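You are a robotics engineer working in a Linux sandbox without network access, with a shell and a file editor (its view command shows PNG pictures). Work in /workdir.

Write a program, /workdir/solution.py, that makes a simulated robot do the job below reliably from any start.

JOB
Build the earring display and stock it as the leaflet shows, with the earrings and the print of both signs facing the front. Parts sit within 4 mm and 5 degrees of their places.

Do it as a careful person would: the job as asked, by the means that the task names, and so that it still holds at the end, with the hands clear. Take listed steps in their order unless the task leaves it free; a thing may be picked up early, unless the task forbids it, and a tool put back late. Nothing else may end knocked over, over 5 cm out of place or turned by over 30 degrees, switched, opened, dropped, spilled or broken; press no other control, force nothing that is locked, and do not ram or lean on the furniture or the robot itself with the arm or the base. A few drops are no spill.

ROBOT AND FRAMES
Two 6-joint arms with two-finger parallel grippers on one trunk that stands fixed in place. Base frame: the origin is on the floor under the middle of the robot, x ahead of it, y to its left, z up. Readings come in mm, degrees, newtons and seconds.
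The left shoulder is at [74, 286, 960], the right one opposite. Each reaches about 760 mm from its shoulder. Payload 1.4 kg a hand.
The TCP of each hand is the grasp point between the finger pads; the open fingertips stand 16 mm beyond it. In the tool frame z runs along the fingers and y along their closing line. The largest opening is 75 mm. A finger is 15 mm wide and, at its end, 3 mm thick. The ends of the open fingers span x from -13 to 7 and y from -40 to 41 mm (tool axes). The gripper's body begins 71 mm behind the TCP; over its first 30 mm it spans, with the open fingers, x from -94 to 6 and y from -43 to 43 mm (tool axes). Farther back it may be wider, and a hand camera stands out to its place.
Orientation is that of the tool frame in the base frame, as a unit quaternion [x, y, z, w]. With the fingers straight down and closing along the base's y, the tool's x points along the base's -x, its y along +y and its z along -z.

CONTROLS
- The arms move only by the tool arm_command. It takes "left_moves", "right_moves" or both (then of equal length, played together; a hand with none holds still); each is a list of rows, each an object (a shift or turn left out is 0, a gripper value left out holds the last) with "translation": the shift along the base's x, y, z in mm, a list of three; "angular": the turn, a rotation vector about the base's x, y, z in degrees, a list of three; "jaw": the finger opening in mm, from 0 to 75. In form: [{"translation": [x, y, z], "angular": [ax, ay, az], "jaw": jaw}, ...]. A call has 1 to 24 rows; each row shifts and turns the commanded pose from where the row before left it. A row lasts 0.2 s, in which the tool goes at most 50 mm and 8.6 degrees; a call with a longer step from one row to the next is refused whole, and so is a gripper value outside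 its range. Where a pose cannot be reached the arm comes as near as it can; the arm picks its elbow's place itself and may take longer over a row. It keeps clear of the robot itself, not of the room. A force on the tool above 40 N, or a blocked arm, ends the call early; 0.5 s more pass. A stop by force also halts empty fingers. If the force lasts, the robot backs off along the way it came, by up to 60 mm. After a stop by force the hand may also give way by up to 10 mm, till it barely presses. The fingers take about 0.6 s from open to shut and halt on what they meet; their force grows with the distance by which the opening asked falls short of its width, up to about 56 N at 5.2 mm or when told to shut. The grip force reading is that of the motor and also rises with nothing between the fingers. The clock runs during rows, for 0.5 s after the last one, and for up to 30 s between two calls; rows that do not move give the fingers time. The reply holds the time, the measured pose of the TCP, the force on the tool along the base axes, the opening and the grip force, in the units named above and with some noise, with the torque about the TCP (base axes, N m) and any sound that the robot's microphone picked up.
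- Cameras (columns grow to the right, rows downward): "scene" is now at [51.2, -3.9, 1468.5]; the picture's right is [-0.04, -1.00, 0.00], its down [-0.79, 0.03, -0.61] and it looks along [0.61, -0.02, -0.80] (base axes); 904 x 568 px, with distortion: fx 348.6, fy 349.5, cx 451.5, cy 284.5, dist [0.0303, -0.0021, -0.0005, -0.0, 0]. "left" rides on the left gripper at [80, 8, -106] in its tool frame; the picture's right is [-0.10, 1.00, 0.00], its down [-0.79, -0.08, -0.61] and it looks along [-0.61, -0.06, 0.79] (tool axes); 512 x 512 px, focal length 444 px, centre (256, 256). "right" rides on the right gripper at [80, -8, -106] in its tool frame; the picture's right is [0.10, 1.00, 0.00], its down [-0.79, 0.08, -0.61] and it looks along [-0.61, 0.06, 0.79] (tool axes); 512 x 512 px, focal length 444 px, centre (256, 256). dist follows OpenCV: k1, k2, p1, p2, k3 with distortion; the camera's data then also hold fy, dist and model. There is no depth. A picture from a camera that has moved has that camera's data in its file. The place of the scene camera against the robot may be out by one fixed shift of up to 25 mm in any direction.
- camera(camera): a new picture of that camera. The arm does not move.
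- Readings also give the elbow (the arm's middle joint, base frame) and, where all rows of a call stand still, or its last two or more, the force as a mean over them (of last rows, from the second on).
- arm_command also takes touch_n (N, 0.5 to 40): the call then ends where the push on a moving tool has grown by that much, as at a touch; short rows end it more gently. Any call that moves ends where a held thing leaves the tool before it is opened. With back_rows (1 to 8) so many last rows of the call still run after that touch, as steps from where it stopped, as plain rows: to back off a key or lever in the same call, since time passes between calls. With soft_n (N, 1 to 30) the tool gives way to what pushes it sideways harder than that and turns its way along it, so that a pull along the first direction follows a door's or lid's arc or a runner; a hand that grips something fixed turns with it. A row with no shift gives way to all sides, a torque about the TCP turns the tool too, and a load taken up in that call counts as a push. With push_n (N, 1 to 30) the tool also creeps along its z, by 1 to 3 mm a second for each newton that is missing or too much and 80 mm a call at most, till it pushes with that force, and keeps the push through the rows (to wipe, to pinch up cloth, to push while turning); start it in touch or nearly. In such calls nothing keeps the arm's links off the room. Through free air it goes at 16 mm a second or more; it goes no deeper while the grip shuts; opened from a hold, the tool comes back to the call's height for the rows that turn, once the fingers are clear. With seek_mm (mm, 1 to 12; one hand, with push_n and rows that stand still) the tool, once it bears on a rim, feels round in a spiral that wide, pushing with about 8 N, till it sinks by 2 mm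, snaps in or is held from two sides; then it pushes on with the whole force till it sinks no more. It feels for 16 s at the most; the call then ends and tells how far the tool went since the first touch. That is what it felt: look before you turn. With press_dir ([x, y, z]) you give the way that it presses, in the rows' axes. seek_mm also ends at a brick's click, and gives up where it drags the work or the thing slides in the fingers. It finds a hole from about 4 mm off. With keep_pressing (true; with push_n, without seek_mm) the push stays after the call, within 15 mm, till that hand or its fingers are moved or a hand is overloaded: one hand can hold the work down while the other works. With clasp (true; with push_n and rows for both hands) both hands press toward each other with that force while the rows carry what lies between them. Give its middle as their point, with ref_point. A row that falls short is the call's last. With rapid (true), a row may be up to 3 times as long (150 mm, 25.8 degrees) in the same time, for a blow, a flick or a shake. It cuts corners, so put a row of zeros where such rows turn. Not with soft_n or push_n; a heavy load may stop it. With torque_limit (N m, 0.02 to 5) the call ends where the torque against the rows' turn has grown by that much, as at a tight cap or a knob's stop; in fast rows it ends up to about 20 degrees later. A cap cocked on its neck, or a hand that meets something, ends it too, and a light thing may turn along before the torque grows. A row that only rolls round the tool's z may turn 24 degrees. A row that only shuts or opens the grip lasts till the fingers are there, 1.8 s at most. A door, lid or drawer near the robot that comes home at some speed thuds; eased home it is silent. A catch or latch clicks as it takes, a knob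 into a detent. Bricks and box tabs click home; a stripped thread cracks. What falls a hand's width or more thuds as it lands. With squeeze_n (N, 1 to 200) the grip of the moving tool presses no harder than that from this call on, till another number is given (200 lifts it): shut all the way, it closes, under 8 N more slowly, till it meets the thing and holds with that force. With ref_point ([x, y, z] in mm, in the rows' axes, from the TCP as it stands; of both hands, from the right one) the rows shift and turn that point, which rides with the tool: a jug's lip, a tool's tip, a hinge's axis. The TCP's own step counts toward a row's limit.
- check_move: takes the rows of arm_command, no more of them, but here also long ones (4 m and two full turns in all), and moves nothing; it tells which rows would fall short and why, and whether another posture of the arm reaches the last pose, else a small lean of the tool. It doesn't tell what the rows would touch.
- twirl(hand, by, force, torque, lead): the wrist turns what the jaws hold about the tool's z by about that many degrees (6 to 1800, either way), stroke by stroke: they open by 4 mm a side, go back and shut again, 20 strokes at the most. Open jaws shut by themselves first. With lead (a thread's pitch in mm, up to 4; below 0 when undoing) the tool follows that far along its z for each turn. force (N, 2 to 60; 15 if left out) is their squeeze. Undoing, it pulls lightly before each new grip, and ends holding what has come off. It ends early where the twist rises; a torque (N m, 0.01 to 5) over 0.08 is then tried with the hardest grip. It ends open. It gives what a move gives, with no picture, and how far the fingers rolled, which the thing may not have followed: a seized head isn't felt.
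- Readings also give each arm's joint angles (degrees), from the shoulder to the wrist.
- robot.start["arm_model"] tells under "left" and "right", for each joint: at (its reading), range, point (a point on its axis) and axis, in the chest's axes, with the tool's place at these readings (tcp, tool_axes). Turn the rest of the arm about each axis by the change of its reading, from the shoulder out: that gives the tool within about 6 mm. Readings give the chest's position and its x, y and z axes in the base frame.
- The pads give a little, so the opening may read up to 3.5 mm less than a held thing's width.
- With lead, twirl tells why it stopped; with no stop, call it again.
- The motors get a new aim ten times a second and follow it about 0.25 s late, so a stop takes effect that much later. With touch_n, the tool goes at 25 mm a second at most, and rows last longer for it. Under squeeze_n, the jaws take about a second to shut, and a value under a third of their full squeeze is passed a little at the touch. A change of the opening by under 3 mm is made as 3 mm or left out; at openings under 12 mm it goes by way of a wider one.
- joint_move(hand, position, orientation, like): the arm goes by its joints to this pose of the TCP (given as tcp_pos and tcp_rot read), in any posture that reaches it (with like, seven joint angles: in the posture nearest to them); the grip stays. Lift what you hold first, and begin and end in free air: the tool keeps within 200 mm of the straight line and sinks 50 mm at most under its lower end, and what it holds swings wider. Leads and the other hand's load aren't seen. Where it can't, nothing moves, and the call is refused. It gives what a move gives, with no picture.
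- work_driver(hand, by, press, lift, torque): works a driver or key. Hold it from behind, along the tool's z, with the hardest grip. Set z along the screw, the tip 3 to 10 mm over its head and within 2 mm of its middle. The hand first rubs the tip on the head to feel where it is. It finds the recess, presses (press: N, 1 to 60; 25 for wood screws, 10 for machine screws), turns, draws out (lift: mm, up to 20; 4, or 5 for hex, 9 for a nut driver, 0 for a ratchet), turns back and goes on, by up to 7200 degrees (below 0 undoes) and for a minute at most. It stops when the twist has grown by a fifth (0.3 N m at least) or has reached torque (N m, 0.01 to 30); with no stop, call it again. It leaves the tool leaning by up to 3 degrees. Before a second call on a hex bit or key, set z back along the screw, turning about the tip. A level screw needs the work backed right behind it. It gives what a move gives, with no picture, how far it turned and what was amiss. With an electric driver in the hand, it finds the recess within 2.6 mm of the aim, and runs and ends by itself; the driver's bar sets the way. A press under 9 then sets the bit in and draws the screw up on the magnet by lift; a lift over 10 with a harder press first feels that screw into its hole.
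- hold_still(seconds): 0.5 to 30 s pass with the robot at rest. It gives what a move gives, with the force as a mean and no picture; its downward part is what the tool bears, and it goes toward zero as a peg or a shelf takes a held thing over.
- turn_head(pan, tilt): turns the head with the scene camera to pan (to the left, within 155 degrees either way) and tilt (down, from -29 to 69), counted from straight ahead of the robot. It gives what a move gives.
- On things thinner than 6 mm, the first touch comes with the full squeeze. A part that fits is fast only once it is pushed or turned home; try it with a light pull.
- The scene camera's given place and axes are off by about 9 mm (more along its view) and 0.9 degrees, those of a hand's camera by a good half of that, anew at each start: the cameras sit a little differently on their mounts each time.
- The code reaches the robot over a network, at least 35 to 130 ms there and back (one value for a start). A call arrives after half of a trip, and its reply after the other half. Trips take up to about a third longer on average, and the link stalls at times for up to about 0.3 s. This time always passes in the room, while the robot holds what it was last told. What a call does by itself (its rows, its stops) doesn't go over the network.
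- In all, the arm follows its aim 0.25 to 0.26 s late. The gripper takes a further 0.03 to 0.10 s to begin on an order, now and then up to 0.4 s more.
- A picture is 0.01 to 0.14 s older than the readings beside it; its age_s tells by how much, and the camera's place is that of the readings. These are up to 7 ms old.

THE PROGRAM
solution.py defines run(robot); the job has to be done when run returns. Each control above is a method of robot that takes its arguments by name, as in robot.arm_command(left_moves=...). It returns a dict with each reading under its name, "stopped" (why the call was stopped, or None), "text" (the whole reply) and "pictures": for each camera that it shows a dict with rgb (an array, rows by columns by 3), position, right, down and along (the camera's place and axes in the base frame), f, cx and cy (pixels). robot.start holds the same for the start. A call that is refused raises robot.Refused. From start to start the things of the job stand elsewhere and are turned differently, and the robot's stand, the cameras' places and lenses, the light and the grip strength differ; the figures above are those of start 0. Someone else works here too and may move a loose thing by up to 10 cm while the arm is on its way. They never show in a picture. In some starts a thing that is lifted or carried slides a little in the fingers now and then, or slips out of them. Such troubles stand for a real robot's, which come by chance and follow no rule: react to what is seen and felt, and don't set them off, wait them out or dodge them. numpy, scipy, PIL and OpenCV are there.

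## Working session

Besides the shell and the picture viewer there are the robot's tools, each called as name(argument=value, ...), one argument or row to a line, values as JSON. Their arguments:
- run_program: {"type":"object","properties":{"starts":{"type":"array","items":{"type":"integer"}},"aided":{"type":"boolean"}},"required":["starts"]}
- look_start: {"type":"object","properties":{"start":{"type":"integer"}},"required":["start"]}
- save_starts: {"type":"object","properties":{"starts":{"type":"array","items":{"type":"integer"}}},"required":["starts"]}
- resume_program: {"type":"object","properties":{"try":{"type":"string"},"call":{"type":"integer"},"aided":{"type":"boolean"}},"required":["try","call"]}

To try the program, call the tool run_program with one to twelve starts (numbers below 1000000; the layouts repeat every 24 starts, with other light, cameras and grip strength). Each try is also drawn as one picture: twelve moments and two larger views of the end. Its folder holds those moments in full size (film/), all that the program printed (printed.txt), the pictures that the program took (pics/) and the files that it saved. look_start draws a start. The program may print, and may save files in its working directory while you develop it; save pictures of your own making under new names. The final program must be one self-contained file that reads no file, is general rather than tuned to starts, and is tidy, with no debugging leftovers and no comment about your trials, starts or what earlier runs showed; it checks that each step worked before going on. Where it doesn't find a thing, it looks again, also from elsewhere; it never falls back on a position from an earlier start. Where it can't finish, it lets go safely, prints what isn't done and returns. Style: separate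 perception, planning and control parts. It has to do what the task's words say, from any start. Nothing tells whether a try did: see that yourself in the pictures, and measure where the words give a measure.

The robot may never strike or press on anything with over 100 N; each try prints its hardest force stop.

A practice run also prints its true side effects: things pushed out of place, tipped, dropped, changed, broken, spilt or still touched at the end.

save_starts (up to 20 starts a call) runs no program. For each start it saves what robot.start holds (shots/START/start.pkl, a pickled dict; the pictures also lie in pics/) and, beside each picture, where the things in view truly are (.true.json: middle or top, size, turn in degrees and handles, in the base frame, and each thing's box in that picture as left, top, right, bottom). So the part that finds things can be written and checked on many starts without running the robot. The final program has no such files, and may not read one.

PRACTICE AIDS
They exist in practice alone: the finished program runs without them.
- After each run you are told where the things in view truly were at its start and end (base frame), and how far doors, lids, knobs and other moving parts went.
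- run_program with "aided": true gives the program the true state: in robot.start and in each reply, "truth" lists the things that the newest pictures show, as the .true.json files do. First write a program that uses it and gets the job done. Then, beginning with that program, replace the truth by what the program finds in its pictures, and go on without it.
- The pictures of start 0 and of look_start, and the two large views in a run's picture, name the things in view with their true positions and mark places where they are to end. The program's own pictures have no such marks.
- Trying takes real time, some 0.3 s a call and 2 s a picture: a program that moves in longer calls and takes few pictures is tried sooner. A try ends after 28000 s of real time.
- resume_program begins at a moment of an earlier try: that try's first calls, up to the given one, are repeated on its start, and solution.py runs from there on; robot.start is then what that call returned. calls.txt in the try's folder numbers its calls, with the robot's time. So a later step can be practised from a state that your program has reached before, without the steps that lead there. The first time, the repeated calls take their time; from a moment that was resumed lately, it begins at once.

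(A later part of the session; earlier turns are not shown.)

```bash
cd /workdir/dev; cat src/e_survey.py src/f_planning.py src/f_seats.py
```

```text
# ======================================================================================
# Perception: surveying the table with the scene camera
# ======================================================================================

GRAIN = 2.
MAP_CORNER, MAP_SHAPE = np.array([900., 700.]), (350, 700)
LOOSE_THINGS = ['card rest', 'side rest', 'base', *SHELVES]
IN_REST = {'side': [.3, .6, .1, .1, .6, .2], 'other': [.6, .3, .1, 1.5, .1, .4]}


def map_places(cells):
    return MAP_CORNER - GRAIN * cells


def map_cells(points):
    return (MAP_CORNER - points[..., :2]) / GRAIN


def loose_shelves(belief):
    return [name for name in SHELVES if belief.parent[name] == 'table']


def stencil(kind):
    """A filter that answers to a thing seen from above: to its dark slots, or to a rest's dark outline."""
    shape = SHAPES[kind]
    steps = GRAIN * np.arange(-(length(shape.size) // (2 * GRAIN) + 8), length(shape.size) // (2 * GRAIN) + 9)

    def box(x, y, width, depth, grown=0):
        across, along = (np.clip((size / 2 + grown - np.abs(steps + middle)) / GRAIN + .5, 0, 1)
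                         for middle, size in ((x, width), (y, depth)))
        return np.outer(across, along)

    whole = (0, 0, *shape.size[:2])
    if kind in SLOTS:
        dark = sum(box(*slot) / np.sqrt(box(*slot).sum()) for slot in SLOTS[kind])
        light = box(*whole, -3) - sum(box(*slot, 4) for slot in SLOTS[kind]).clip(0, 1)
        return (dark / dark.sum() - 1.5 * light / light.sum()).astype(np.float32)
    dark, light = box(*whole) - box(*whole, -10), box(*whole, 12) - box(*whole)
    return (dark / dark.sum() - light / light.sum()).astype(np.float32)


class Survey:
    """One picture of the scene camera, and a map of the table made from it."""

    def __init__(self, belief, picture):
        self.belief = belief
        head = pose(picture['position'], np.c_[picture['right'], picture['down'], picture['along']])
        head[:3, :3] = Rotation.from_matrix(head[:3, :3]).as_matrix()
        belief.loosen('scene camera', SCENE_SPREAD * min(.3, .05 + length(gap(belief.local['head'], head)[3:]) / 60))
        belief.local['head'] = head
        focal, centre, rgb = picture['f'], (picture['cx'], picture['cy']), np.ascontiguousarray(picture['rgb'])
        lens, plain = (np.array([[focal, 0, centre[0]], [0, fy, centre[1]], [0, 0, 1]]) for fy in (picture.get('fy', focal), focal))
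        rgb = cv2.undistort(rgb, lens, np.array(picture.get('dist', np.zeros(5)), float), None, plain)
        self.view = View(belief, 'scene', rgb, focal, centre, rgb.shape[1::-1])

    def colours_at(self, points):
        pixels = self.view.project(carry(inverse(self.belief.world(self.view.frame)), points))
        return cv2.remap(self.view.image, pixels.astype(np.float32), None, cv2.INTER_LINEAR, borderMode=cv2.BORDER_REPLICATE)

    def from_above(self, height):
        """The logarithm of each colour, mapped for a plane at a height over the table."""
        places = map_places(np.moveaxis(np.indices(MAP_SHAPE), 0, -1))
        return np.log(15 + self.colours_at(np.dstack([places, np.full(MAP_SHAPE, self.belief.world('table')[2, 3] + height)])))

    def proposals(self, kind, count=8):
        """The spots that look most like a kind of thing."""
        light = self.from_above(SHAPES[kind].size[2] * (1 if kind in SLOTS else .5))[..., 1]
        if kind in SLOTS:
            feature = cv2.morphologyEx(light, cv2.MORPH_BLACKHAT, np.ones((7, 7), np.uint8)).clip(0, .35)
        else:
            feature = (np.percentile(light, 75) - light).clip(.35, .9).astype(np.float32)
        pattern = cv2.GaussianBlur(stencil(kind), (0, 0), .8)
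        yaws = np.arange(0, 360 if kind == 'base' else 180, 2.5)
        middle = (len(pattern) - 1) / 2
        turned = (cv2.warpAffine(pattern, cv2.getRotationMatrix2D((middle, middle), yaw, 1), pattern.shape) for yaw in yaws)
        scores = np.array([cv2.filter2D(feature, -1, kernel, borderType=cv2.BORDER_REPLICATE) for kernel in turned])
        best, spots = scores.max(0), []
        for _ in range(count):
            cell = np.array(np.unravel_index(best.argmax(), MAP_SHAPE))
            spots.append(np.r_[map_places(cell), yaws[scores[:, cell[0], cell[1]].argmax()]])
            cv2.circle(best, cell[::-1].tolist(), 12, -9., -1)
        return spots

    def fit(self, belief, name):
        names = belief.family(name)
        return Fit(belief, lambda guess: dots_of_things(guess, [self.view], names))

    def in_place(self, name):
        """Whether a thing still is about where it was last seen."""
        trial = self.belief.copy()
        trial.loosen(name, lying(2, .7))
        return self.fit(trial, name).share() > .45

    def search(self, name, others):
        """Looks for a thing all over the table, where none of the others is."""
        belief, kind, trials = self.belief, kind_of(name), []
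        spots = [spot for spot in self.proposals(kind, 12)
                 if all(apart(name, spot, other, belief.spot(other)) > -8 for other in others)]
        for spot, spin in itertools.product(spots[:2], {'shelf': [0], 'card rest': [0, 90, 180, 270]}.get(kind, [0, 180])):
            trial = belief.copy()
            trial.sighted(name, spot + (0, 0, spin), self.view.frame)
            trial.loosen(name, lying(6, 3) * (kind not in SLOTS))
            for part, rest, place in SUPPLY:
                if rest == name and part not in trial.parent:
                    trial.put(part, rest, place, IN_REST.get(kind_of(part), IN_REST['other']))
            trials.append(trial)
        if name in belief.parent and belief.riders(name):
            trials.append(belief.copy())
            trials[-1].loosen(name, lying(45, 4))
        best = max((self.fit(trial, name) for trial in trials), key=Fit.share, default=None)
        self.note(name, best, spots)
        if best is None or best.share() < .42:
            return False
        belief.adopt(best.belief)
        belief.loosen(name, lying(2, .7))
        return True

    def note(self, *args):
        pass

    def locate(self):
        """Brings the places of all that lies on the table up to date, and tells what was not found."""
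        lying_about = [name for name in LOOSE_THINGS if self.belief.parent.get(name, 'table') == 'table']
        found = [name for name in lying_about if name in self.belief.parent and self.in_place(name)]
        for name in lying_about:
            if name not in found and self.search(name, found):
                found.append(name)
        return [name for name in lying_about if name not in found]

    def card_colours(self):
        """The two greenest cards are teal, the two reddest pink."""
        face = grid(np.arange(-22, 23, 4), (-1,), np.arange(24, 57, 4))
        colours = self.colours_at(np.array([carry(self.belief.world(card), face) for card in CARDS]))
        redness = np.median(np.log((colours[..., 0] + 15) / (colours[..., 1] + 15)), axis=1)
        return {CARDS[k]: colour for k, colour in zip(redness.argsort(), ('teal', 'teal', 'white', 'white', 'pink', 'pink'))}

    def bench(self):
        belief, logs = self.belief, self.from_above(0)
        points = np.vstack([carry(belief.world(name), grid(*shape_of(name).bounds.T)) for name in belief.things()])
        (front, right, _), (back, left, _) = points.min(0), points.max(0)
        (first_row, first), (_, last) = map_cells(np.array([[front + 15, left], [front, right]])).clip(0, None).astype(int)
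        # The light drops most at the lower rim of the table's front edge.
        light = np.median(logs.mean(2)[first_row:, first:last], axis=1)
        edge = map_places(first_row + 3 + (light[:-6] - light[6:]).argmax())[0] + 12
        smooth = cv2.GaussianBlur(logs, (0, 0), 1)
        busy = np.hypot(*np.gradient(smooth, axis=(0, 1))).max(2) > .045
        for name in loose_shelves(belief):
            outline = map_cells(carry(belief.world(name), shape_of(name).footprint() * (1.15, 2.1, 1)))
            busy &= cv2.fillConvexPoly(np.ones(MAP_SHAPE, np.uint8), outline[:, ::-1].astype(np.int32), 0) > 0
        (far_row, beside), (near_row, _) = map_cells(np.array([[back - 30, left + 25], [edge + 15, 0]])).clip(0, None).astype(int)
        left += 25 + GRAIN * np.argmax(np.r_[busy[far_row:near_row, beside::-1].sum(0) > 3, True])
        return Bench(min(edge, front), back, left, right, belief.world('table')[2, 3], busy)


class Bench:
    """The patch of table that the job's things take up.  All that lies beyond it is to be left alone."""

    def __init__(self, front, back, left, right, top, busy):
        self.front, self.left = front, left
        self.free = GRAIN * cv2.distanceTransform((~busy).astype(np.uint8), cv2.DIST_L2, 3)
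        self.fence = Shape([((back + 25, -2000, 0), (2000, 2000, 2000)), ((290, -2000, 0), (2000, right - 105, 1300)),
                            ((330, self.left, 0), (2000, 2000, top + 90))], [])

    def beyond_front(self, points):
        return self.front - points[..., 0]

    def room(self, points):
        """How far points are from the end of the bare table."""
        rows, columns = np.moveaxis(map_cells(points).astype(int).clip(0, np.subtract(MAP_SHAPE, 1)), -1, 0)
        return np.min([self.free[rows, columns] - 2, -self.beyond_front(points), self.left - points[..., 1]], axis=0)
# ======================================================================================
# Planning: clearance, routes, viewpoints and grips
# ======================================================================================

FAR = 45.
JAW_PLAY = 16.
STAND_OFF, LIFT = 32., 30.
ROBOT_BODY = Shape([((-300, -450, 0), (150, 450, 895)), ((-100, -60, 0), (90, 60, 1600))], [])


class Space:
    """Everything that one arm, and what it holds, could run into."""

    def __init__(self, belief, hand, fence, ignore=(), alone=False):
        self.belief, self.hand = belief, hand
        held = belief.riders(hand)
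        self.load = np.vstack([np.zeros((0, 3))] + [carry(belief.relative(name, hand), shape_of(name).points[::3])
                                                    for name in held if name not in ignore])
        self.solids = [(shape_of(name), inverse(belief.world(name)))
                       for name in belief.things() if name not in held and name not in ignore]
        self.solids += [(fence, np.eye(4)), (ROBOT_BODY, np.eye(4))]
        self.top = belief.world('table')[2, 3]
        self.balls, self.radii = np.zeros((0, 3)), np.zeros(0)
        if not alone:
            self.avoid_other_arm(belief.true_joints(OTHER[hand]))

    def avoid_other_arm(self, q):
        other = OTHER[self.hand]
        balls, radii = arm_cloud(other, q, self.belief.opening[other])
        keep = (radii > 0) | (np.arange(len(radii)) % 7 == 0)
        self.balls, self.radii = np.vstack([self.balls, balls[keep]]), np.r_[self.radii, radii[keep] + 14]

    def cloud(self, postures, opening):
        points, radii = arm_cloud(self.hand, postures, opening)
        return (np.concatenate([carry(tool_pose(self.hand, postures), self.load), points], 1),
                np.r_[np.zeros(len(self.load)), radii])

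    def room_to_other_arm(self, postures, opening):
        points, radii = self.cloud(postures, opening)
        keep = (radii > 0) | (np.arange(len(radii)) % 5 == 0)
        apart = cdist(points[:, keep].reshape(-1, 3), self.balls) - self.radii
        return (apart.min(1, initial=FAR + 60).reshape(len(postures), -1) - radii[keep]).min(1)

    def room(self, points, radii):
        """The least distance to the table and the solids, up to FAR, for each of many clouds of balls."""
        every, every_radius = points.reshape(-1, 3), np.tile(radii, len(points))
        room = np.minimum(every[:, 2] - self.top - every_radius + 4 * (every_radius == 0), FAR)
        for shape, to_shape in self.solids:
            local = carry(to_shape, every)
            near = (np.abs(local - shape.middle) - shape.size / 2).max(1) - every_radius < room
            if shape is ROBOT_BODY:
                near &= np.tile(np.arange(len(radii)) < len(radii) - 4, len(points))
            room[near] = np.minimum(room[near], shape.distance(local[near]) - every_radius[near])
        return room.reshape(len(points), -1).min(1)

    def clearance(self, postures, opening):
        room = self.room(*self.cloud(postures, opening))
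        return np.minimum(room, self.room_to_other_arm(postures, opening)) if len(self.balls) else room

    def slack(self, postures):
        return joint_slack(self.belief.as_read(self.hand, postures))

    def reach(self, tools):
        return self.slack(joints_for(self.hand, tools))


JOINT_COST = np.array([8, 8, 7, 4, 3, 2.])


def travel(q0, q1):
    """Roughly how far the hand goes between two postures."""
    return length((q1 - q0) * JOINT_COST)


def route(space, start, goal, opening):
    """Postures to go through, by straight moves of the joints, from start to goal."""
    ends = np.array([start, goal])
    end_room, end_places = space.clearance(ends, opening), tool_pose(space.hand, ends)[:, :3, 3]
    for margin in (28, 18, 9):
        def free(a, b):
            postures = np.linspace(a, b, int(travel(a, b) / 14) + 2)
            away = cdist(tool_pose(space.hand, postures)[:, :3, 3], end_places)
            needed = np.minimum(margin, (end_room - 2 + .25 * (away - 8).clip(0)).min(1))
            return all((space.clearance(postures[k::4], opening) > needed[k::4]).all() for k in range(min(4, len(postures))))

        path = [start, goal] if free(start, goal) else detour(space, start, goal, free)
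        if path:
            k = 0
            while k < len(path) - 2:
                if free(path[k], path[k + 2]):
                    del path[k + 1]
                else:
                    k += 1
            return path[1:]
    raise Setback(f'no free way for the {space.hand} arm')


def detour(space, start, goal, free):
    """Grows a tree of free moves from each end, mostly upward and back, until the two meet."""
    trees = [[start]], [[goal]]
    for attempt in range(120):
        tree, other_tree = trees[attempt % 2], trees[1 - attempt % 2]
        branch = tree[0 if attempt < 16 else RANDOM.integers(len(tree))]
        lift = pose(RANDOM.normal((-25, 0, 55), 10 + min(attempt, 45)))
        q = joints_for(space.hand, lift @ tool_pose(space.hand, branch[-1]))
        q[3:] += RANDOM.normal(0, min(attempt / 2, 18), 3)
        q[2] = max(q[2], JOINT_LOW[2] + 6)
        if space.slack(q) < 1 or not free(branch[-1], q):
            continue
        tree.append(branch + [q])
        for other in sorted(other_tree, key=lambda path: travel(path[-1], q))[:2] + other_tree[-1:]:
            if free(q, other[-1]):
                path = tree[-1] + other[::-1]
                return path[::-1] if attempt % 2 else path
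    return None


def viewpoints(space, target, opening, near=170, far=380):
    """Free postures from which the hand's camera has the target in the open part of its picture."""
    count = 12000
    heading, down = RANDOM.uniform(-130, 130, count), RANDOM.uniform(8, 80, count)
    angles = np.c_[heading, down + 90, RANDOM.normal(90, 22, count)]
    aside = np.c_[RANDOM.normal(8, 6, count), RANDOM.normal(0, 6, count)]
    sight = Rotation.from_euler('ZYZ', angles, degrees=True)
    cameras = np.tile(np.eye(4), (count, 1, 1))
    cameras[:, :3, :3] = (sight * Rotation.from_euler('XY', -aside, degrees=True)).as_matrix()
    cameras[:, :3, 3] = target - sight.apply(Z) * RANDOM.uniform(near, far, (count, 1))
    postures = joints_for(space.hand, cameras @ inverse(space.belief.local[f'{space.hand} camera']))
    postures, free = postures[(space.slack(postures) > 5) & (np.abs(postures[:, 4]) < 70)], []
    for first in range(0, len(postures), 150):
        if len(free) < 60:
            free += list(postures[first:first + 150][space.clearance(postures[first:first + 150], opening) > 24])
    return free[:60]


def foresee(belief, hand, q, names):
    """The belief as sure as it would be after a picture from this posture, and how many dots that would show."""
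    belief = belief.copy()
    belief.set_joints(hand, belief.as_read(hand, q))
    spots = dots_of_things(belief, [View(belief, hand)], names)
    information = spots.by_state.T * (.35 * spots.weight) @ spots.by_state
    belief.cov = np.linalg.solve(np.eye(len(information)) + belief.cov @ information, belief.cov)
    return belief, len(spots.weight)


def doubt_after(belief, hand, q, names, concern):
    belief, count = foresee(belief, hand, q, names)
    rows = concern(belief)
    return np.sqrt(np.trace(rows @ belief.cov @ rows.T)) * (1 + 40 / (10 + count))


def ranked_views(space, target, names, concern, **distances):
    """Postures for a look at the named things, the most telling first."""
    belief, hand = space.belief, space.hand
    postures = viewpoints(space, target, belief.opening[hand], **distances)
    here = belief.true_joints(hand)
    return sorted(postures, key=lambda q: doubt_after(belief, hand, q, names, concern) * (1 + travel(here, q) / 5000))


def pinch(point, tilt, across, flip):
    """Tool pose that pinches a plate along 'across', leaning in its plane, with the lowest fingertip corner at point."""
    along = np.cross(across, Z)
    z = np.sin(tilt * RAD) * along - np.cos(tilt * RAD) * Z
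    y = flip * across
    return pose(point - TIP * z + 6 * abs(np.sin(tilt * RAD)) * Z, np.c_[np.cross(y, z), y, z])


@functools.cache
def grips_for(kind):
    """Tool poses in the part's own axes, and their costs."""
    shape = SHAPES[kind]
    if kind == 'side':
        grips = [(pinch(np.array([0, y, z]), -tilt, X, -1), np.hypot(y - 28, z - 55) / 25 + abs(tilt - 40) / 25)
                 for tilt in (20, 30, 40, 50, 60, 70) for y, z in ((35, 75), (25, 55), (10, 52), (-5, 48), (-12, 36))]
    else:
        bite, offsets, reach = {'card': (14, (0, -8, 8), 8), 'price': (14, (0, -8, 8), 8),
                                'header': (20, (0, -20, 20, -40, 40, -60, 60), 25),
                                'shelf': (10, (0, -15, 15, -30, 30, -45, 45), 20)}[kind]
        grips = [(pinch(np.array([x, 0, shape.size[2] - bite]), tilt, Y, flip), abs(x) / reach + abs(tilt) / 15)
                 for x in offsets for tilt in range(-56, 57, 8) for flip in (1, -1)]
    poses, costs = (np.array(column) for column in zip(*grips))
    points, radii = hand_cloud(np.array([poses, poses @ shift(z=-STAND_OFF)]), thickness_of(kind) + JAW_PLAY)
    room = (shape.distance(points.reshape(-1, 3)).reshape(points.shape[:-1]) - radii).min((0, 2))
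    return poses[room > 3.5], (costs + 3 / room.clip(3.5))[room > 3.5]


def fork_grips():
    """Tool poses for standing a card up; under the header the hand has to lean to the front."""
    top = np.array([0, 0, SHAPES['card'].size[2] - 4])
    cases = grid(range(-56, 57, 8), (1, -1), (0, 8, 16, 24))
    return (np.array([turn_about(top, X, lean) @ pinch(top - 4 * Z, tilt, Y, flip) for tilt, flip, lean in cases]),
            np.abs(cases[:, 0]) / 25 + cases[:, 2] / 12)


def fetching(belief, name, grips):
    """The tool poses on the way of picking a thing up, each with the play of the jaws there."""
    tools = belief.world(name) @ grips
    return [(tools, JAW_PLAY), (tools @ shift(z=-STAND_OFF), JAW_PLAY), (shift(z=LIFT) @ tools, 0)]


def delivering(goals, grips):
    tools = goals[..., None, :, :] @ grips
    return [(some, 0) for some in tools[:-1]] + [(tools[-1], JAW_PLAY), (tools[-1] @ shift(z=-STAND_OFF), JAW_PLAY)]


def awkwardness(space, name, stages, costs):
    """Adds to the grips' costs how near they come to the joints' limits and to things; infinite if too near."""
    costs = costs.copy()
    postures = [joints_for(space.hand, tools) for tools, _ in stages]
    for slack in map(space.slack, postures):
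        costs += np.where(slack > 2, 2 / slack.clip(2), np.inf)
    for some, (_, play) in zip(postures, stages):
        able = np.isfinite(costs)
        if able.any():
            room = space.clearance(some[able], thickness_of(name) + play)
            costs[able] += np.where(room > 3.5, 3 / room.clip(3.5), np.inf)
    return costs


def choose_grip(belief, fence, name, goals, toe=(0, 0, 0), grips=None):
    """The cost, hand and grip that suit best both where a thing is and at the goals; near its toe if possible."""
    poses, costs = grips or grips_for(kind_of(name))
    costs = costs + length(poses[:, :2, 3] - toe[:2]) / 70
    stages = fetching(belief, name, poses) + delivering(np.array(goals), poses)
    choices = []
    for hand in HANDS:
        total = awkwardness(Space(belief, hand, fence, ignore=[name], alone=True), name, stages, costs)
        choices.append((total.min(), hand, poses[total.argmin()]))
    return min(choices, key=lambda choice: choice[0])
# ======================================================================================
# Planning: where each part belongs and how it goes in
# ======================================================================================

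class Seat:
    """A part's place, given by where its two lower ends come to rest in what holds it.

    The seat's axes: x along the part, y across it, z up.  Nothing is chamfered, so the part goes in
    aslant: the end called 'end' (-1 or 1 along x) comes first, with the other one higher by 'rise'.
    """

    def __init__(self, name, ends, depth, rise):
        self.name, self.kind, self.ends, self.depth, self.rise = name, kind_of(name), ends, depth, rise
        self.holders = list(dict.fromkeys(holder for holder, _ in ends))
        self.bridges = len(self.holders) == 2
        self.half = SIDE_X if self.bridges else SHAPES[self.kind].size[:2].max() / 2
        self.axes = turn(Z, 90 if self.kind == 'side' else 0)
        self.parent = 'base' if self.bridges else self.holders[0]
        self.roll = {'shelf': -4, 'header': 3}.get(self.kind, 0)
        self.end = 1

    def frame(self, belief):
        a, b = (carry(belief.world(holder), np.array(point)) for holder, point in self.ends)
        x = (b - a) / length(b - a)
        y = np.cross(Z, x) / length(np.cross(Z, x))
        return pose((a + b) / 2, np.c_[x, y, np.cross(x, y)])

    def part(self, belief):
        """The part's pose in the seat's axes."""
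        return inverse(self.frame(belief)) @ belief.world(self.name) @ self.axes

    def placed(self, belief, part=np.eye(4)):
        """The part's pose in the room, from its pose in the seat's axes."""
        return self.frame(belief) @ part @ self.axes.T

    def tip(self, end):
        return X * self.half * end

    def miss(self, belief, end):
        """How far one end of the part is from its place."""
        holder, point = self.ends[end > 0]
        way = carry(belief.world(self.name) @ self.axes, self.tip(end)) - carry(belief.world(holder), np.array(point))
        return way @ self.frame(belief)[:3, :3]

    def possible(self, belief):
        """No end can lie deeper than its place, nor below the rim unless it is in line."""
        misses = [self.miss(belief, end) for end in (-1, 1)]
        return all(z > -2.5 and (z > self.depth - 4 or abs(y) < 3.5) for _, y, z in misses if self.kind != 'header')

    def home(self, belief, end):
        """Where one end of the part belongs, in the seat's axes; leaning holders shift it a little."""
        holder, point = self.ends[end > 0]
        return carry(inverse(self.frame(belief)) @ belief.world(holder), np.array(point)) - self.tip(end)

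    def slanted(self, end, place, other_y, other_z, roll=0):
        """A pose in the seat's axes, given the shift of one end and the other end's y and z."""
        yaw, pitch = np.degrees(end * (place[1:] - np.array([other_y, other_z])) / 2 / self.half)
        return pose(place + self.tip(end)) @ turn(Z, yaw) @ turn(Y, -pitch) @ turn(X, roll) @ pose(-self.tip(end))

    def landing(self, end):
        """Where an end is set down: off its place to the side from which an edge of it catches."""
        return {'shelf': np.array([2.2 * end, 2.2, 0]), 'header': 1.5 * Y}.get(self.kind, -X * end * 7.)

    def approach(self, height):
        place = self.landing(self.end) + Z * (self.depth + height)
        return self.slanted(self.end, place, place[1], place[2] + self.rise, self.roll)

    def goals(self, belief):
        return np.array([self.placed(belief, part) for part in (self.approach(25), self.approach(-4), np.eye(4))])

    def best_grip(self, belief, fence):
        """The cost, hand and grip for putting the part in; also settles which end goes in first."""
        choices = []
        for self.end in (-1, 1):
            toe = carry(self.axes, self.tip(self.end))
            choices.append((*choose_grip(belief, fence, self.name, self.goals(belief), toe), self.end))
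        *choice, self.end = min(choices, key=lambda choice: choice[0])
        return choice

    def concern(self, belief):
        """How the two ends' misses change with the state."""
        return np.vstack([(transfer(self.axes @ pose(self.tip(end))) @ belief.sensitivity(self.name, holder))[:3]
                          * [[1 if self.kind == 'shelf' else .6], [1], [.7]] for end, (holder, _) in zip((-1, 1), self.ends)])


def slot_seat(name, holder, x, y, rise):
    kind = kind_of(name)
    along = (Y if kind == 'side' else X) * SHAPES[kind].size[:2].max() / 2
    middle = np.array([x, y, shape_of(holder).size[2] - SLOT_DEPTH[kind]])
    return Seat(name, [(holder, middle - along), (holder, middle + along)], SLOT_DEPTH[kind], rise)


def shelf_seat(name, level):
    return Seat(name, [(side, (0, TENON_Y[level], STEP_TOP[level])) for side in SIDES], TENON_HEIGHT, 20)


def seats_in_order(belief, colours):
    """The leaflet's steps.  The farthest shelf gets the easiest seat, and the cards go in from the top row down."""
    shelves = sorted(SHELVES, key=lambda name: -belief.spot(name)[0])
    seats = [slot_seat(SIDES[way > 0], 'base', way * SIDE_X, SIDE_Y, 18) for way in (1, -1)]
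    seats += [shelf_seat(name, level) for level, name in enumerate(shelves)]
    cards = list(CARDS)
    for level, way in itertools.product((2, 1, 0), (1, -1)):
        cards.remove(card := next(name for name in cards if colours[name] == STOCK[level][way > 0]))
        seats.append(slot_seat(card, shelves[level], way * CARD_X, 0, 11))
    notches = [(side, (0, NOTCH_Y, NOTCH_FLOOR)) for side in SIDES]
    return seats + [slot_seat('price', 'base', 0, PRICE_Y, 12), Seat('header', notches, POST_TOP - NOTCH_FLOOR, 14)]
```

```bash
cd /workdir/dev; cat src/f_workplace.py src/g_control.py src/i_sliding.py
```

```text
# ======================================================================================
# Planning: bringing the work within reach
# ======================================================================================
# The base, and the signs at the back of the card rest, may come beyond the reach of an upright hand.

FACING = -90.
GYRATION = 130.
STRIDE = np.array([1, 1, GYRATION * RAD])
SIGN_REACH = 480.
RIM_FROM, RIM_TO, RIM_BITE = SIDE_X + 3.5, 115., 8.


def overhang(bench, name, spots):
    return bench.beyond_front(carry(flat(spots), shape_of(name).footprint())).max(-1)


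def nearer_hand(belief, name):
    return min(HANDS, key=lambda hand: length(belief.world(name)[:3, 3] - ROOT[hand]))


def handle_of_rest(belief):
    """The card by which the card rest is drawn near: the one nearest to its middle."""
    cards = [name for name in CARDS if belief.parent[name] == 'card rest']
    return min(cards, key=lambda name: length(belief.local[name][:2, 3]), default=None)


def drawn_spots(belief):
    return np.array([spot_of(belief.world('card rest') @ shift(y=-pull)) for pull in range(0, 166, 15)])


def choose_drawn_spot(belief, bench, seat):
    """How far to draw the card rest toward the robot for a part at its back to go into its seat."""
    spots = drawn_spots(belief)
    cost = np.arange(len(spots)) / 8 + ((overhang(bench, 'card rest', spots) - 45).clip(0) / 22) ** 2
    cost += (20 - apart('card rest', spots, 'base', belief.spot('base'))).clip(0) ** 2 / 8
    cost += [min(seat.best_grip(belief.moved('card rest', spot), bench.fence)[0], 40 + off)
             for spot, off in zip(spots, length(spots - likely_drawn_spot(belief)) / 10)]
    return spots[cost.argmin()]


def likely_drawn_spot(belief):
    spots, root = drawn_spots(belief), ROOT[nearer_hand(belief, 'card rest')]
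    headers = (flat(spots) @ belief.local['header'])[:, :2, 3]
    return spots[np.abs(length(headers - root[:2]) - SIGN_REACH).argmin()]


def choose_workplace(belief, bench, seats):
    """The spot for the base at which every seat is well within the reach of the hand that fetches its part."""
    near = likely_drawn_spot(belief)
    spots = grid(np.arange(355, 481, 15), np.arange(-160, 161, 15), FACING + np.arange(-12, 13, 3))
    gaps = np.min([apart('base', spots, 'card rest', belief.spot('card rest')), apart('base', spots, 'card rest', near),
                   apart('base', spots, 'side rest', belief.spot('side rest')) - 25], axis=0)
    over = overhang(bench, 'base', spots)
    able = (gaps > 18) & (gaps < 130) & (over < 65)
    if not able.any():
        raise Setback('the table has no room for the base within reach')
    spots, cost = spots[able], ((over + 8).clip(0) / 16)[able] ** 1.5 + ((30 - gaps).clip(0) / 6)[able] ** 2
    plan, stocker = belief.moved('base', spots[cost.argmin()]), nearer_hand(belief, 'card rest')
    for seat in seats:
        if seat.name == handle_of_rest(belief):
            plan = plan.moved('card rest', near)
        hand = stocker if plan.parent[seat.name] == 'card rest' else OTHER[stocker]
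        cost = cost + seat_costs(plan, bench.fence, hand, seat, spots)
        plan.put(seat.name, seat.parent, inverse(plan.world(seat.parent)) @ seat.placed(plan), np.zeros(6))
    return spots[cost.argmin()]


def seat_costs(belief, fence, hand, seat, spots):
    """How awkward it is for a hand to fill a seat, for each of many spots of the base."""
    def space_of(name):
        return Space(belief, hand, fence, ignore={seat.name, *belief.things()} - set(belief.family(name)) | {seat.name}, alone=True)

    grips, costs = grips_for(seat.kind)
    if seat.kind != 'shelf':
        costs = awkwardness(space_of(seat.name), seat.name, fetching(belief, seat.name, grips), costs / 3)
    display, best = space_of('base'), np.full(len(spots), 9. if seat.kind in ('shelf', 'card') else 60.)
    for seat.end in (-1, 1):
        stages = delivering(seat.goals(belief), grips)
        room = np.min([display.room(*hand_cloud(tools, thickness_of(seat.name) + play)) for tools, play in stages], axis=0)
        able = np.flatnonzero(np.isfinite(costs) & (room > 4))
        tools = inverse(belief.world('base')) @ np.array([tools[able] for tools, _ in stages])
        slack = display.reach(belief.on_table(spots)[:, None, None] @ tools).min(1)
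        best = np.minimum(best, (costs[able] + 40 / (slack - 1).clip(2) + (3 - slack).clip(0)).min(1, initial=99))
    return best


def slide_path(belief, bench, goal):
    """Spots that take the base to its goal, clear of the rests and of as many shelves as may be, turning near the robot."""
    start = belief.spot('base')
    others = [name for name in belief.things() if belief.parent[name] == 'table' and name != 'base']
    swing = wrap(goal[2] - start[2])
    best = None
    for swing in [swing] + [swing - 360 * np.sign(swing)] * int(abs(swing) > 150):
        end = np.r_[goal[:2], start[2] + swing]
        vias, scatter = np.linspace(start, end, 4)[1:3], np.array([50, 50, 10 + abs(swing) / 3])
        for _ in range(6):
            trials = vias + np.r_[np.zeros((1, 2, 3)), RANDOM.normal(0, 1, (120, 2, 3)) * scatter]
            keys = [np.tile(start, (len(trials), 1)), trials[:, 0], trials[:, 1], np.tile(end, (len(trials), 1))]
            paths = np.concatenate([np.linspace(a, b, 12, axis=1)[:, 1:] for a, b in zip(keys, keys[1:])], 1)
            steps = np.diff(paths, axis=1, prepend=keys[0][:, None]) * STRIDE
            bother = 1 + ((overhang(bench, 'base', paths) - 30).clip(0) / 15) ** 2
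            cost = (np.abs(steps[..., 2]) * (paths[..., 0] - 490).clip(0) / 40).sum(1)
            for name in others:
                room = apart('base', paths, name, belief.spot(name))
                if kind_of(name) == 'shelf':
                    cost += 12 * (15 - room.min(1)).clip(0, 20)
                else:
                    bother += ((20 - room).clip(0) / 6) ** 2
            cost += (length(steps) * bother).sum(1)
            vias, scatter = trials[cost.argmin()], scatter * .6
        if best is None or cost.min() < best[0]:
            best = cost.min(), [start, *vias, end]
    return path_through(*best[1])


def path_through(*spots):
    keys = np.array(spots) * STRIDE
    return np.vstack([keys[0]] + [dots(a, b, 8)[1:] for a, b in zip(keys, keys[1:])]) / STRIDE


def stride(spot, goals):
    """The slide from a spot to others, with the turn told as the way that a thing's rim goes."""
    way = goals - spot
    way[..., 2] = wrap(way[..., 2])
    return way * STRIDE


def in_the_way(belief, name, spots, path):
    """How much nearer than it should a shelf lies to the base's path, and to its goal."""
    along = np.min([apart(name, spots, 'base', spot) for spot in path[::-3]], axis=0)
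    return np.maximum(10 - along, 22 - apart(name, spots, 'base', path[-1]))


def parking_spots(belief, bench, name, path, hand):
    """Spots on the bare table where a shelf is out of the base's way and easy to pick up again, the best first."""
    spots = grid(np.arange(300, 621, 10), np.arange(-100, 560, 15) * SIGN[hand], FACING + np.array([0, -15, 15, -30, 30, 70, 90, 110]))
    room = bench.room(carry(flat(spots), shape_of(name).footprint(25))).min(-1)
    spots, room = spots[room > 0], room[room > 0]
    room = np.minimum(room + 12, 12 - in_the_way(belief, name, spots, path))
    for other in belief.things():
        if belief.parent[other] == 'table' and other not in (name, 'base'):
            room = np.minimum(room, apart(name, spots, other, belief.spot(other)) - 6)
    turned = np.abs(wrap(spots[:, 2] - belief.spot(name)[2], 180))
    cost = 30 / room.clip(1, 30) + turned / 60 + ((length(spots[:, :2] - ROOT[hand][:2]) - 400).clip(0) / 60) ** 2
    return spots[room > 12][cost[room > 12].argsort()]


def rim_grips():
    """Tool poses, in the base's axes, with one finger in a long slot and the other one outside."""
    grips = np.array([pinch(np.array([way * (RIM_FROM + RIM_TO) / 2, SIDE_Y + along, 20 - RIM_BITE]), tilt, X, flip)
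                      for way in (-1, 1) for along in (-52, -26, 0, 26, 52) for tilt in range(-45, 46, 9) for flip in (1, -1)])
    points, radii = hand_cloud(grips, RIM_TO - RIM_FROM)
    sunk = (points[..., 2] - radii < 23) & (np.abs(points[..., 0]) - radii < RIM_TO - 5)
    in_slot = (np.abs(points[..., 1] - SIDE_Y) < 66) & (np.abs(points[..., 0]) - radii > RIM_FROM - 6.2)
    return grips[(in_slot | ~sunk).all(1) & ((points[..., 2] - radii).min(1) > 8)]


def pushers():
    """Tool poses, in the card rest's axes, with both fingertips at its front face."""
    poses = np.array([pinch(np.array([0, 0, 8.]), -tilt, X, -1) for tilt in range(10, 46, 5)])
    points = carry(poses, FINGER_POINTS)
    lead = np.where(points[..., 2] < SHAPES['card rest'].size[2], points[..., 1], -99).max(1)
    return np.array([shift(y=-SHAPES['card rest'].size[1] / 2 - ahead) @ T for ahead, T in zip(lead, poses)])


def choose_hold(belief, fence, name, holds, opening, path):
    """The hand and hold that can take a thing farthest along its path, and how many spots far."""
    choices = []
    for hand in HANDS:
        space = Space(belief, hand, fence, ignore=[name], alone=True)
        tools = belief.on_table(path)[:, None] @ holds
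        postures = joints_for(hand, tools)
        slack = np.minimum.accumulate(np.minimum(space.slack(postures), space.reach(shift(z=35) @ tools)), axis=0)
        counts = (slack > 12).sum(0)
        comfort = np.minimum(slack[counts - 1, np.arange(len(holds))], 25) / 8
        for k in np.argsort(-counts - comfort)[:30]:
            if counts[k] > 1:
                free = np.minimum.accumulate(space.clearance(postures[:counts[k]:2, k], opening)) > 7
                count = min(counts[k], 2 * free.sum())
                choices.append((count + comfort[k], hand, holds[k], count))
    choices = [choice for choice in choices if choice[3] > 1]
    if not choices:
        raise Setback(f'no hold on the {name} is in reach')
    return max(choices, key=lambda choice: choice[0])[1:]
# ======================================================================================
# Control: the arms
# ======================================================================================

JOINT_STIFFNESS = np.array([80, 80, 80, 20, 10, 10.]) * 1000 * RAD
FRICTION_LEAD = np.array([.3, .75, .55, .45, .3, .35])
WEIGHT_LEAD = np.array([0, -.25, .1, .05, 0, 0])
PARKED = {'left': np.array([52, -9, 107, 72, 0, 0.]), 'right': np.array([-22, -18, 112, 76, 0, 0.])}


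def friction_scale(hand, q):
    """The shoulder's friction grows with the weight that it bears."""
    return np.array([1, .33 + 1.55 * max(sag(hand, q)[1], .1), 1, 1, 1, 1])


class Arm:
    """One soft arm.  Each joint trails its aim by a dead band, which is learnt and led."""

    def __init__(self, rig, hand):
        self.rig, self.hand, self.belief = rig, hand, rig.belief
        self.command = rig.tool_reading[hand]
        self.lead = {way: WEIGHT_LEAD + way * FRICTION_LEAD for way in (1, -1)}
        self.way, self.turning_point = np.zeros(6), self.belief.read[hand]
        self.jaw = WIDE_OPEN

    @property
    def joints(self):
        return self.belief.true_joints(self.hand)

    @property
    def frame(self):
        """The tool's pose by the joint model alone; goals for the tool are given in these terms."""
        return tool_pose(self.hand, self.joints)

    @property
    def opening(self):
        return self.belief.opening[self.hand]

    def posture_for(self, tool):
        return joints_for(self.hand, tool @ inverse(self.belief.local[self.hand]))

    def aims(self, postures, lead):
        """Motor aims that bring the joints through these true postures."""
        middle, half = (self.lead[1] + self.lead[-1]) / 2, (self.lead[1] - self.lead[-1]) / 2
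        aims = []
        for wanted in self.belief.as_read(self.hand, np.array(postures)):
            turned = np.abs(wanted - self.turning_point) > .08
            self.way = np.where(turned, np.sign(wanted - self.turning_point), self.way)
            self.turning_point = np.where(turned, wanted - .07 * self.way, self.turning_point)
            aims.append(wanted + (middle + self.way * lead * (half + BACKLASH)) * friction_scale(self.hand, wanted))
        return np.array(aims)

    def rows(self, aims):
        rows = []
        for target in tool_pose(self.hand, np.clip(aims, JOINT_LOW - (1, 1, 7, 1, 1, 1), JOINT_HIGH + 1)):
            way = target[:3, 3] - self.command[:3, 3]
            angle = Rotation.from_matrix(target[:3, :3] @ self.command[:3, :3].T).as_rotvec(degrees=True)
            parts = int(max(length(way) / 49, length(angle) / 8.5)) + 1
            rows += [{'translation': (way / parts).tolist(), 'angular': (angle / parts).tolist()}] * parts
            self.command = target
        return rows

    def move(self, postures, free=True):
        before = self.belief.read[self.hand]
        self.rig.run({self.hand: self.rows(self.aims(postures, 1))})
        if free:
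            self.learn_lead(before)

    def bear(self, tools, loads, point):
        """Moves through tool poses in touch with something, exerting loads (force, torque) at a point of the tool."""
        postures = self.posture_for(np.array(tools))
        points = carry(np.array(tools) @ inverse(self.belief.world(self.hand)), point[None])[:, 0]
        torques = [leverage(self.hand, q, at)[:, :len(load)] @ load for q, at, load in zip(postures, points, loads)]
        self.rig.run({self.hand: self.rows(self.aims(postures, 1) + torques / JOINT_STIFFNESS)})
        self.belief.strain(self.hand, points[-1])

    def learn_lead(self, before):
        q = self.belief.read[self.hand]
        trail = (joints_for(self.hand, self.command) - q) / friction_scale(self.hand, q)
        for way in (1, -1):
            surprise = np.clip(trail - self.lead[way], -.8, .8)
            telling = (self.way == way) & ((way * (q - before) > .15) | (way * surprise > 0))
            self.lead[way] = self.lead[way] + .6 * surprise * telling
            self.lead[-way] = self.lead[-way] + .25 * surprise * telling * (way * (q - before) > .15)
        middle = (self.lead[1] + self.lead[-1]) / 2
        half = np.clip((self.lead[1] - self.lead[-1]) / 2, .1, 2 * FRICTION_LEAD)
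        self.lead = {1: middle + half, -1: middle - half}

    def follow(self, path, pace=38.):
        """Goes through the postures of a route, easing into each."""
        postures, q = [], self.joints
        for goal in path:
            places = tool_pose(self.hand, np.linspace(q, goal, 9))
            steps = [gap(a, b) for a, b in zip(places, places[1:])]
            count = int(8 * max(max(length(s[:3]) / pace, length(s[3:]) / (pace / 5.4)) for s in steps)) + 1
            share = np.r_[.4, np.ones(count - 1), .45, .15].cumsum()
            postures += [q + (goal - q) * s for s in share / share[-1]]
            q = goal
        self.move(postures)

    def glide(self, tool, pace=6., **how):
        """Moves the tool in a straight line."""
        here = self.belief.world(self.hand)
        change = gap(here, tool)
        steps = int(max(length(change[:3]) / pace, length(change[3:]) / (pace / 3))) + 1
        self.move(self.posture_for(between(here, tool, steps)), **how)

    def settle(self, tool, point, allowed, tries=6):
        """Closes in on a tool pose until the error at a point is within what is allowed, in that point's axes."""
        for attempt in range(tries + 1):
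            now = self.belief.world(self.hand)
            held = inverse(tool) @ point
            error = gap(now @ held, point) / allowed
            if np.abs(error).max() < 1 or attempt == tries:
                return np.abs(error).max()
            J = transfer(self.belief.local[self.hand] @ held) @ jacobian(self.hand, self.joints) / np.c_[allowed]
            wanted = error - np.clip(error, -.3, .3) * (np.abs(error) < .6)
            step = np.linalg.solve(J.T @ J + np.eye(6) * .6, J.T @ wanted)
            self.turning_point = self.belief.read[self.hand]
            self.move([self.joints + step])

    def relax(self):
        """Takes the motors' pull off whatever the hand touches."""
        self.rig.run({self.hand: self.rows(self.aims([self.joints], 0))})
        self.way, self.turning_point = np.zeros(6), self.belief.read[self.hand]

    def set_jaw(self, jaw, squeeze=200):
        self.jaw = jaw
        self.rig.run({self.hand: [{'jaw': float(jaw)}]}, squeeze_n=squeeze)

    def start_over(self):
        """After a stop the command is not known, so it is set anew."""
        T = self.rig.tool_reading[self.hand]
        self.command, self.way, self.turning_point = T, np.zeros(6), self.belief.read[self.hand]


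class Rig:
    """The link to the robot: sends rows, takes in readings and pictures."""

    def __init__(self, robot):
        self.robot, self.belief = robot, Belief()
        self.tool_reading, self.force, self.grip_force = {}, {}, {}
        self.take(robot.start)
        self.arms = {hand: Arm(self, hand) for hand in HANDS}

    def take(self, reply):
        for hand in HANDS:
            angles, sign = reply[f'{hand}_joint angles'], SIGN[hand]
            q = np.array([-sign * angles[0], angles[1], angles[3], angles[4], sign * (angles[5] - 90), -sign * angles[6]])
            T = pose(reply[f'{hand}_tcp_pos'], Rotation.from_quat(reply[f'{hand}_tcp_rot']).as_matrix())
            # The tool's place is read more finely than the joints.
            q = q + np.linalg.pinv(jacobian(hand, q)[:3], 1e-2) @ gap(tool_pose(hand, q), T)[:3]
            self.belief.set_joints(hand, q)
            self.belief.opening[hand] = reply[f'{hand}_opening']
            self.tool_reading[hand], self.force[hand] = T, np.array(reply[f'{hand}_force'])
            self.grip_force[hand] = reply[f'{hand}_gripper_force']

    def run(self, rows, **options):
        count = max(map(len, rows.values()))
        rows = {hand: some + [{}] * (count - len(some)) for hand, some in rows.items()}
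        for first in range(0, count, 24):
            reply = self.robot.arm_command(**{f'{hand}_moves': some[first:first + 24] for hand, some in rows.items()},
                                           **options)
            self.take(reply)
            if reply['stopped']:
                for hand in rows:
                    self.arms[hand].start_over()
                raise Setback(f"stopped: {reply['stopped']}")

    def park_both(self):
        """Takes the arms from where they start, high over the table, out of the scene camera's view."""
        for hand in HANDS:
            self.arms[hand].follow([PARKED[hand]])

    def scene(self, pan, tilt):
        self.robot.turn_head(pan=pan, tilt=tilt)
        return self.robot.camera(camera='scene')['pictures']['scene']

    def view(self, hand):
        return View(self.belief, hand, self.robot.camera(camera=hand)['pictures'][hand]['rgb'])
# ======================================================================================
# Control: sliding the base and the card rest over the table
# ======================================================================================

RIM_JAW = 31.
CHUNK = 5


class Hauling:
    """Slides a thing that a hand has hold of, piece by piece, leading the arm by the friction that it learns."""

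    def __init__(self, hands, hand, name, friction=8.):
        self.hands, self.belief, self.hand, self.arm, self.name = hands, hands.belief, hand, hands.arms[hand], name
        self.friction = friction
        self.hold = self.belief.relative(hand, name)

    def along(self, path, allowed=4.5):
        belief, name = self.belief, self.name
        passed = 0
        for _ in range(len(path) // CHUNK + 8):
            off = length(stride(belief.spot(name), path[passed:passed + 2 * CHUNK]))
            passed += off.argmin()
            if off.min() > 35:
                break
            if passed == len(path) - 1 and off[-1] < allowed:
                return
            self.slide_to(path[min(passed + CHUNK, len(path) - 1)])
        if length(stride(belief.spot(name), path[-1])) > 2.5 * allowed:
            raise Setback(f'the {name} does not follow the hand')

    def slide_to(self, goal):
        belief, name, hand = self.belief, self.name, self.hand
        start = belief.spot(name)
        way = stride(start, goal)
        heading = way / length(way)
        shares = np.r_[0, 0, np.linspace(0, 1, int(length(way) / 5) + 2)[1:], 1, 1]
        efforts = np.r_[.5, np.ones(len(shares) - 2), 0]
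        load = self.friction * np.r_[heading[:2], 0, 0, 0, GYRATION * heading[2]]
        self.arm.bear(belief.on_table(start + np.outer(shares, way / STRIDE)) @ self.hold, np.outer(efforts, load),
                      belief.world(name)[:3, 3])
        self.arm.relax()
        belief.local[name] = flat(spot_of(belief.world(hand) @ inverse(self.hold)))
        belief.loosen(name, lying(3, 2))
        seen = self.hands.look([hand], name)
        slip = gap(self.hold, belief.relative(hand, name))
        lag = stride(belief.spot(name), goal)
        self.hands.say('   slide', way, 'lag', lag, 'F', float(self.friction), 'slip', slip, self.arm.opening)
        if not seen or length(slip[:3]) > 12:
            raise Setback(f'the {name} has slipped from the hand')
        self.friction = np.clip(self.friction + .25 * lag @ heading, 3, 20)


class Sliding:
    """Brings the base and the card rest to where the arms can work at them."""

    def __init__(self, hands):
        self.hands, self.belief = hands, hands.belief

    def move_base(self, path):
        hands, belief = self.hands, self.belief
        while len(path) > 1:
            hand, grip, count = choose_hold(belief, hands.fence, 'base', rim_grips(), 40, path)
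            hands.say('RIM', hand, count, len(path), grip[:3, 3], grip[:3, 2])
            hands.park(OTHER[hand])
            self.pinch_rim(hand, grip)
            try:
                Hauling(hands, hand, 'base').along(path[:count])
            finally:
                hands.withdraw(hand, RIM_JAW)
            path = path[count - 1:]

    def pinch_rim(self, hand, grip):
        """Sinks one finger into a long slot of the base and shuts the jaws on the rim beside it."""
        hands, belief, arm = self.hands, self.belief, self.hands.arms[hand]

        def tool(height):
            return shift(z=height) @ belief.world('base') @ grip

        arm.set_jaw(RIM_JAW)
        hands.go(hand, arm.posture_for(tool(40)))
        belief.loosen('base', lying(2, .8))
        for _ in range(4):
            for height in (22, RIM_BITE + 4):
                if not hands.look([hand], 'base'):
                    raise Setback('the base is not where it was')
                arm.glide(tool(height))
            arm.settle(tool(height), tool(height) @ shift(z=TIP), np.array([2, .7, 1.5, 1.5, 1.5, 1]), 4)
            arm.glide(tool(-1), 3, free=False)
            hands.look([hand], 'base')
            hands.say('   rim', gap(grip, belief.relative(hand, 'base')))
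            if belief.relative(hand, 'base')[2, 3] < grip[2, 3] + 3:
                arm.set_jaw(0)
                if abs(arm.opening - (RIM_TO - RIM_FROM)) < 3:
                    return
                arm.set_jaw(RIM_JAW)
            arm.glide(tool(22), free=False)
        raise Setback('the finger does not find the slot of the base')

    def draw_rest(self, goal):
        """Draws the card rest near by one of its cards."""
        hands, belief = self.hands, self.belief
        card = handle_of_rest(belief)
        cost, hand, grip = choose_grip(belief, hands.fence, card, [belief.on_table(goal) @ belief.local[card]])
        hands.say('DRAW', card, hand, cost, grip[:3, 3], grip[:3, 2])
        if not np.isfinite(cost):
            raise Setback('no grip on the card rest is in reach')
        hands.park(OTHER[hand])
        hands.close_on(card, hand, grip)
        try:
            Hauling(hands, hand, 'card rest').along(path_through(belief.spot('card rest'), goal), 8)
        finally:
            hands.withdraw(hand, thickness_of(card) + JAW_PLAY)

    def push_rest(self, goal):
        """Pushes the card rest back by its front face."""
        hands, belief = self.hands, self.belief
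        path = path_through(belief.spot('card rest'), goal)
        hand, hold, count = choose_hold(belief, hands.fence, 'card rest', pushers(), WIDE_OPEN, path)
        hands.say('PUSH', hand, count, len(path), hold[:3, 3], hold[:3, 2])
        arm = hands.arms[hand]
        arm.set_jaw(WIDE_OPEN)
        hands.go(hand, arm.posture_for(belief.world('card rest') @ shift(0, -12, 30) @ hold))
        belief.loosen('card rest', lying(2, .8))
        for place in ((0, -10, 0), (0, 0, 0)):
            if not hands.look([hand], 'card rest'):
                raise Setback('the card rest is not where it was')
            arm.glide(belief.world('card rest') @ pose(place) @ hold, free=any(place))
        try:
            Hauling(hands, hand, 'card rest').along(path[:count], 12)
        finally:
            arm.glide(shift(z=30) @ belief.world(hand) @ shift(z=-15), free=False)
```

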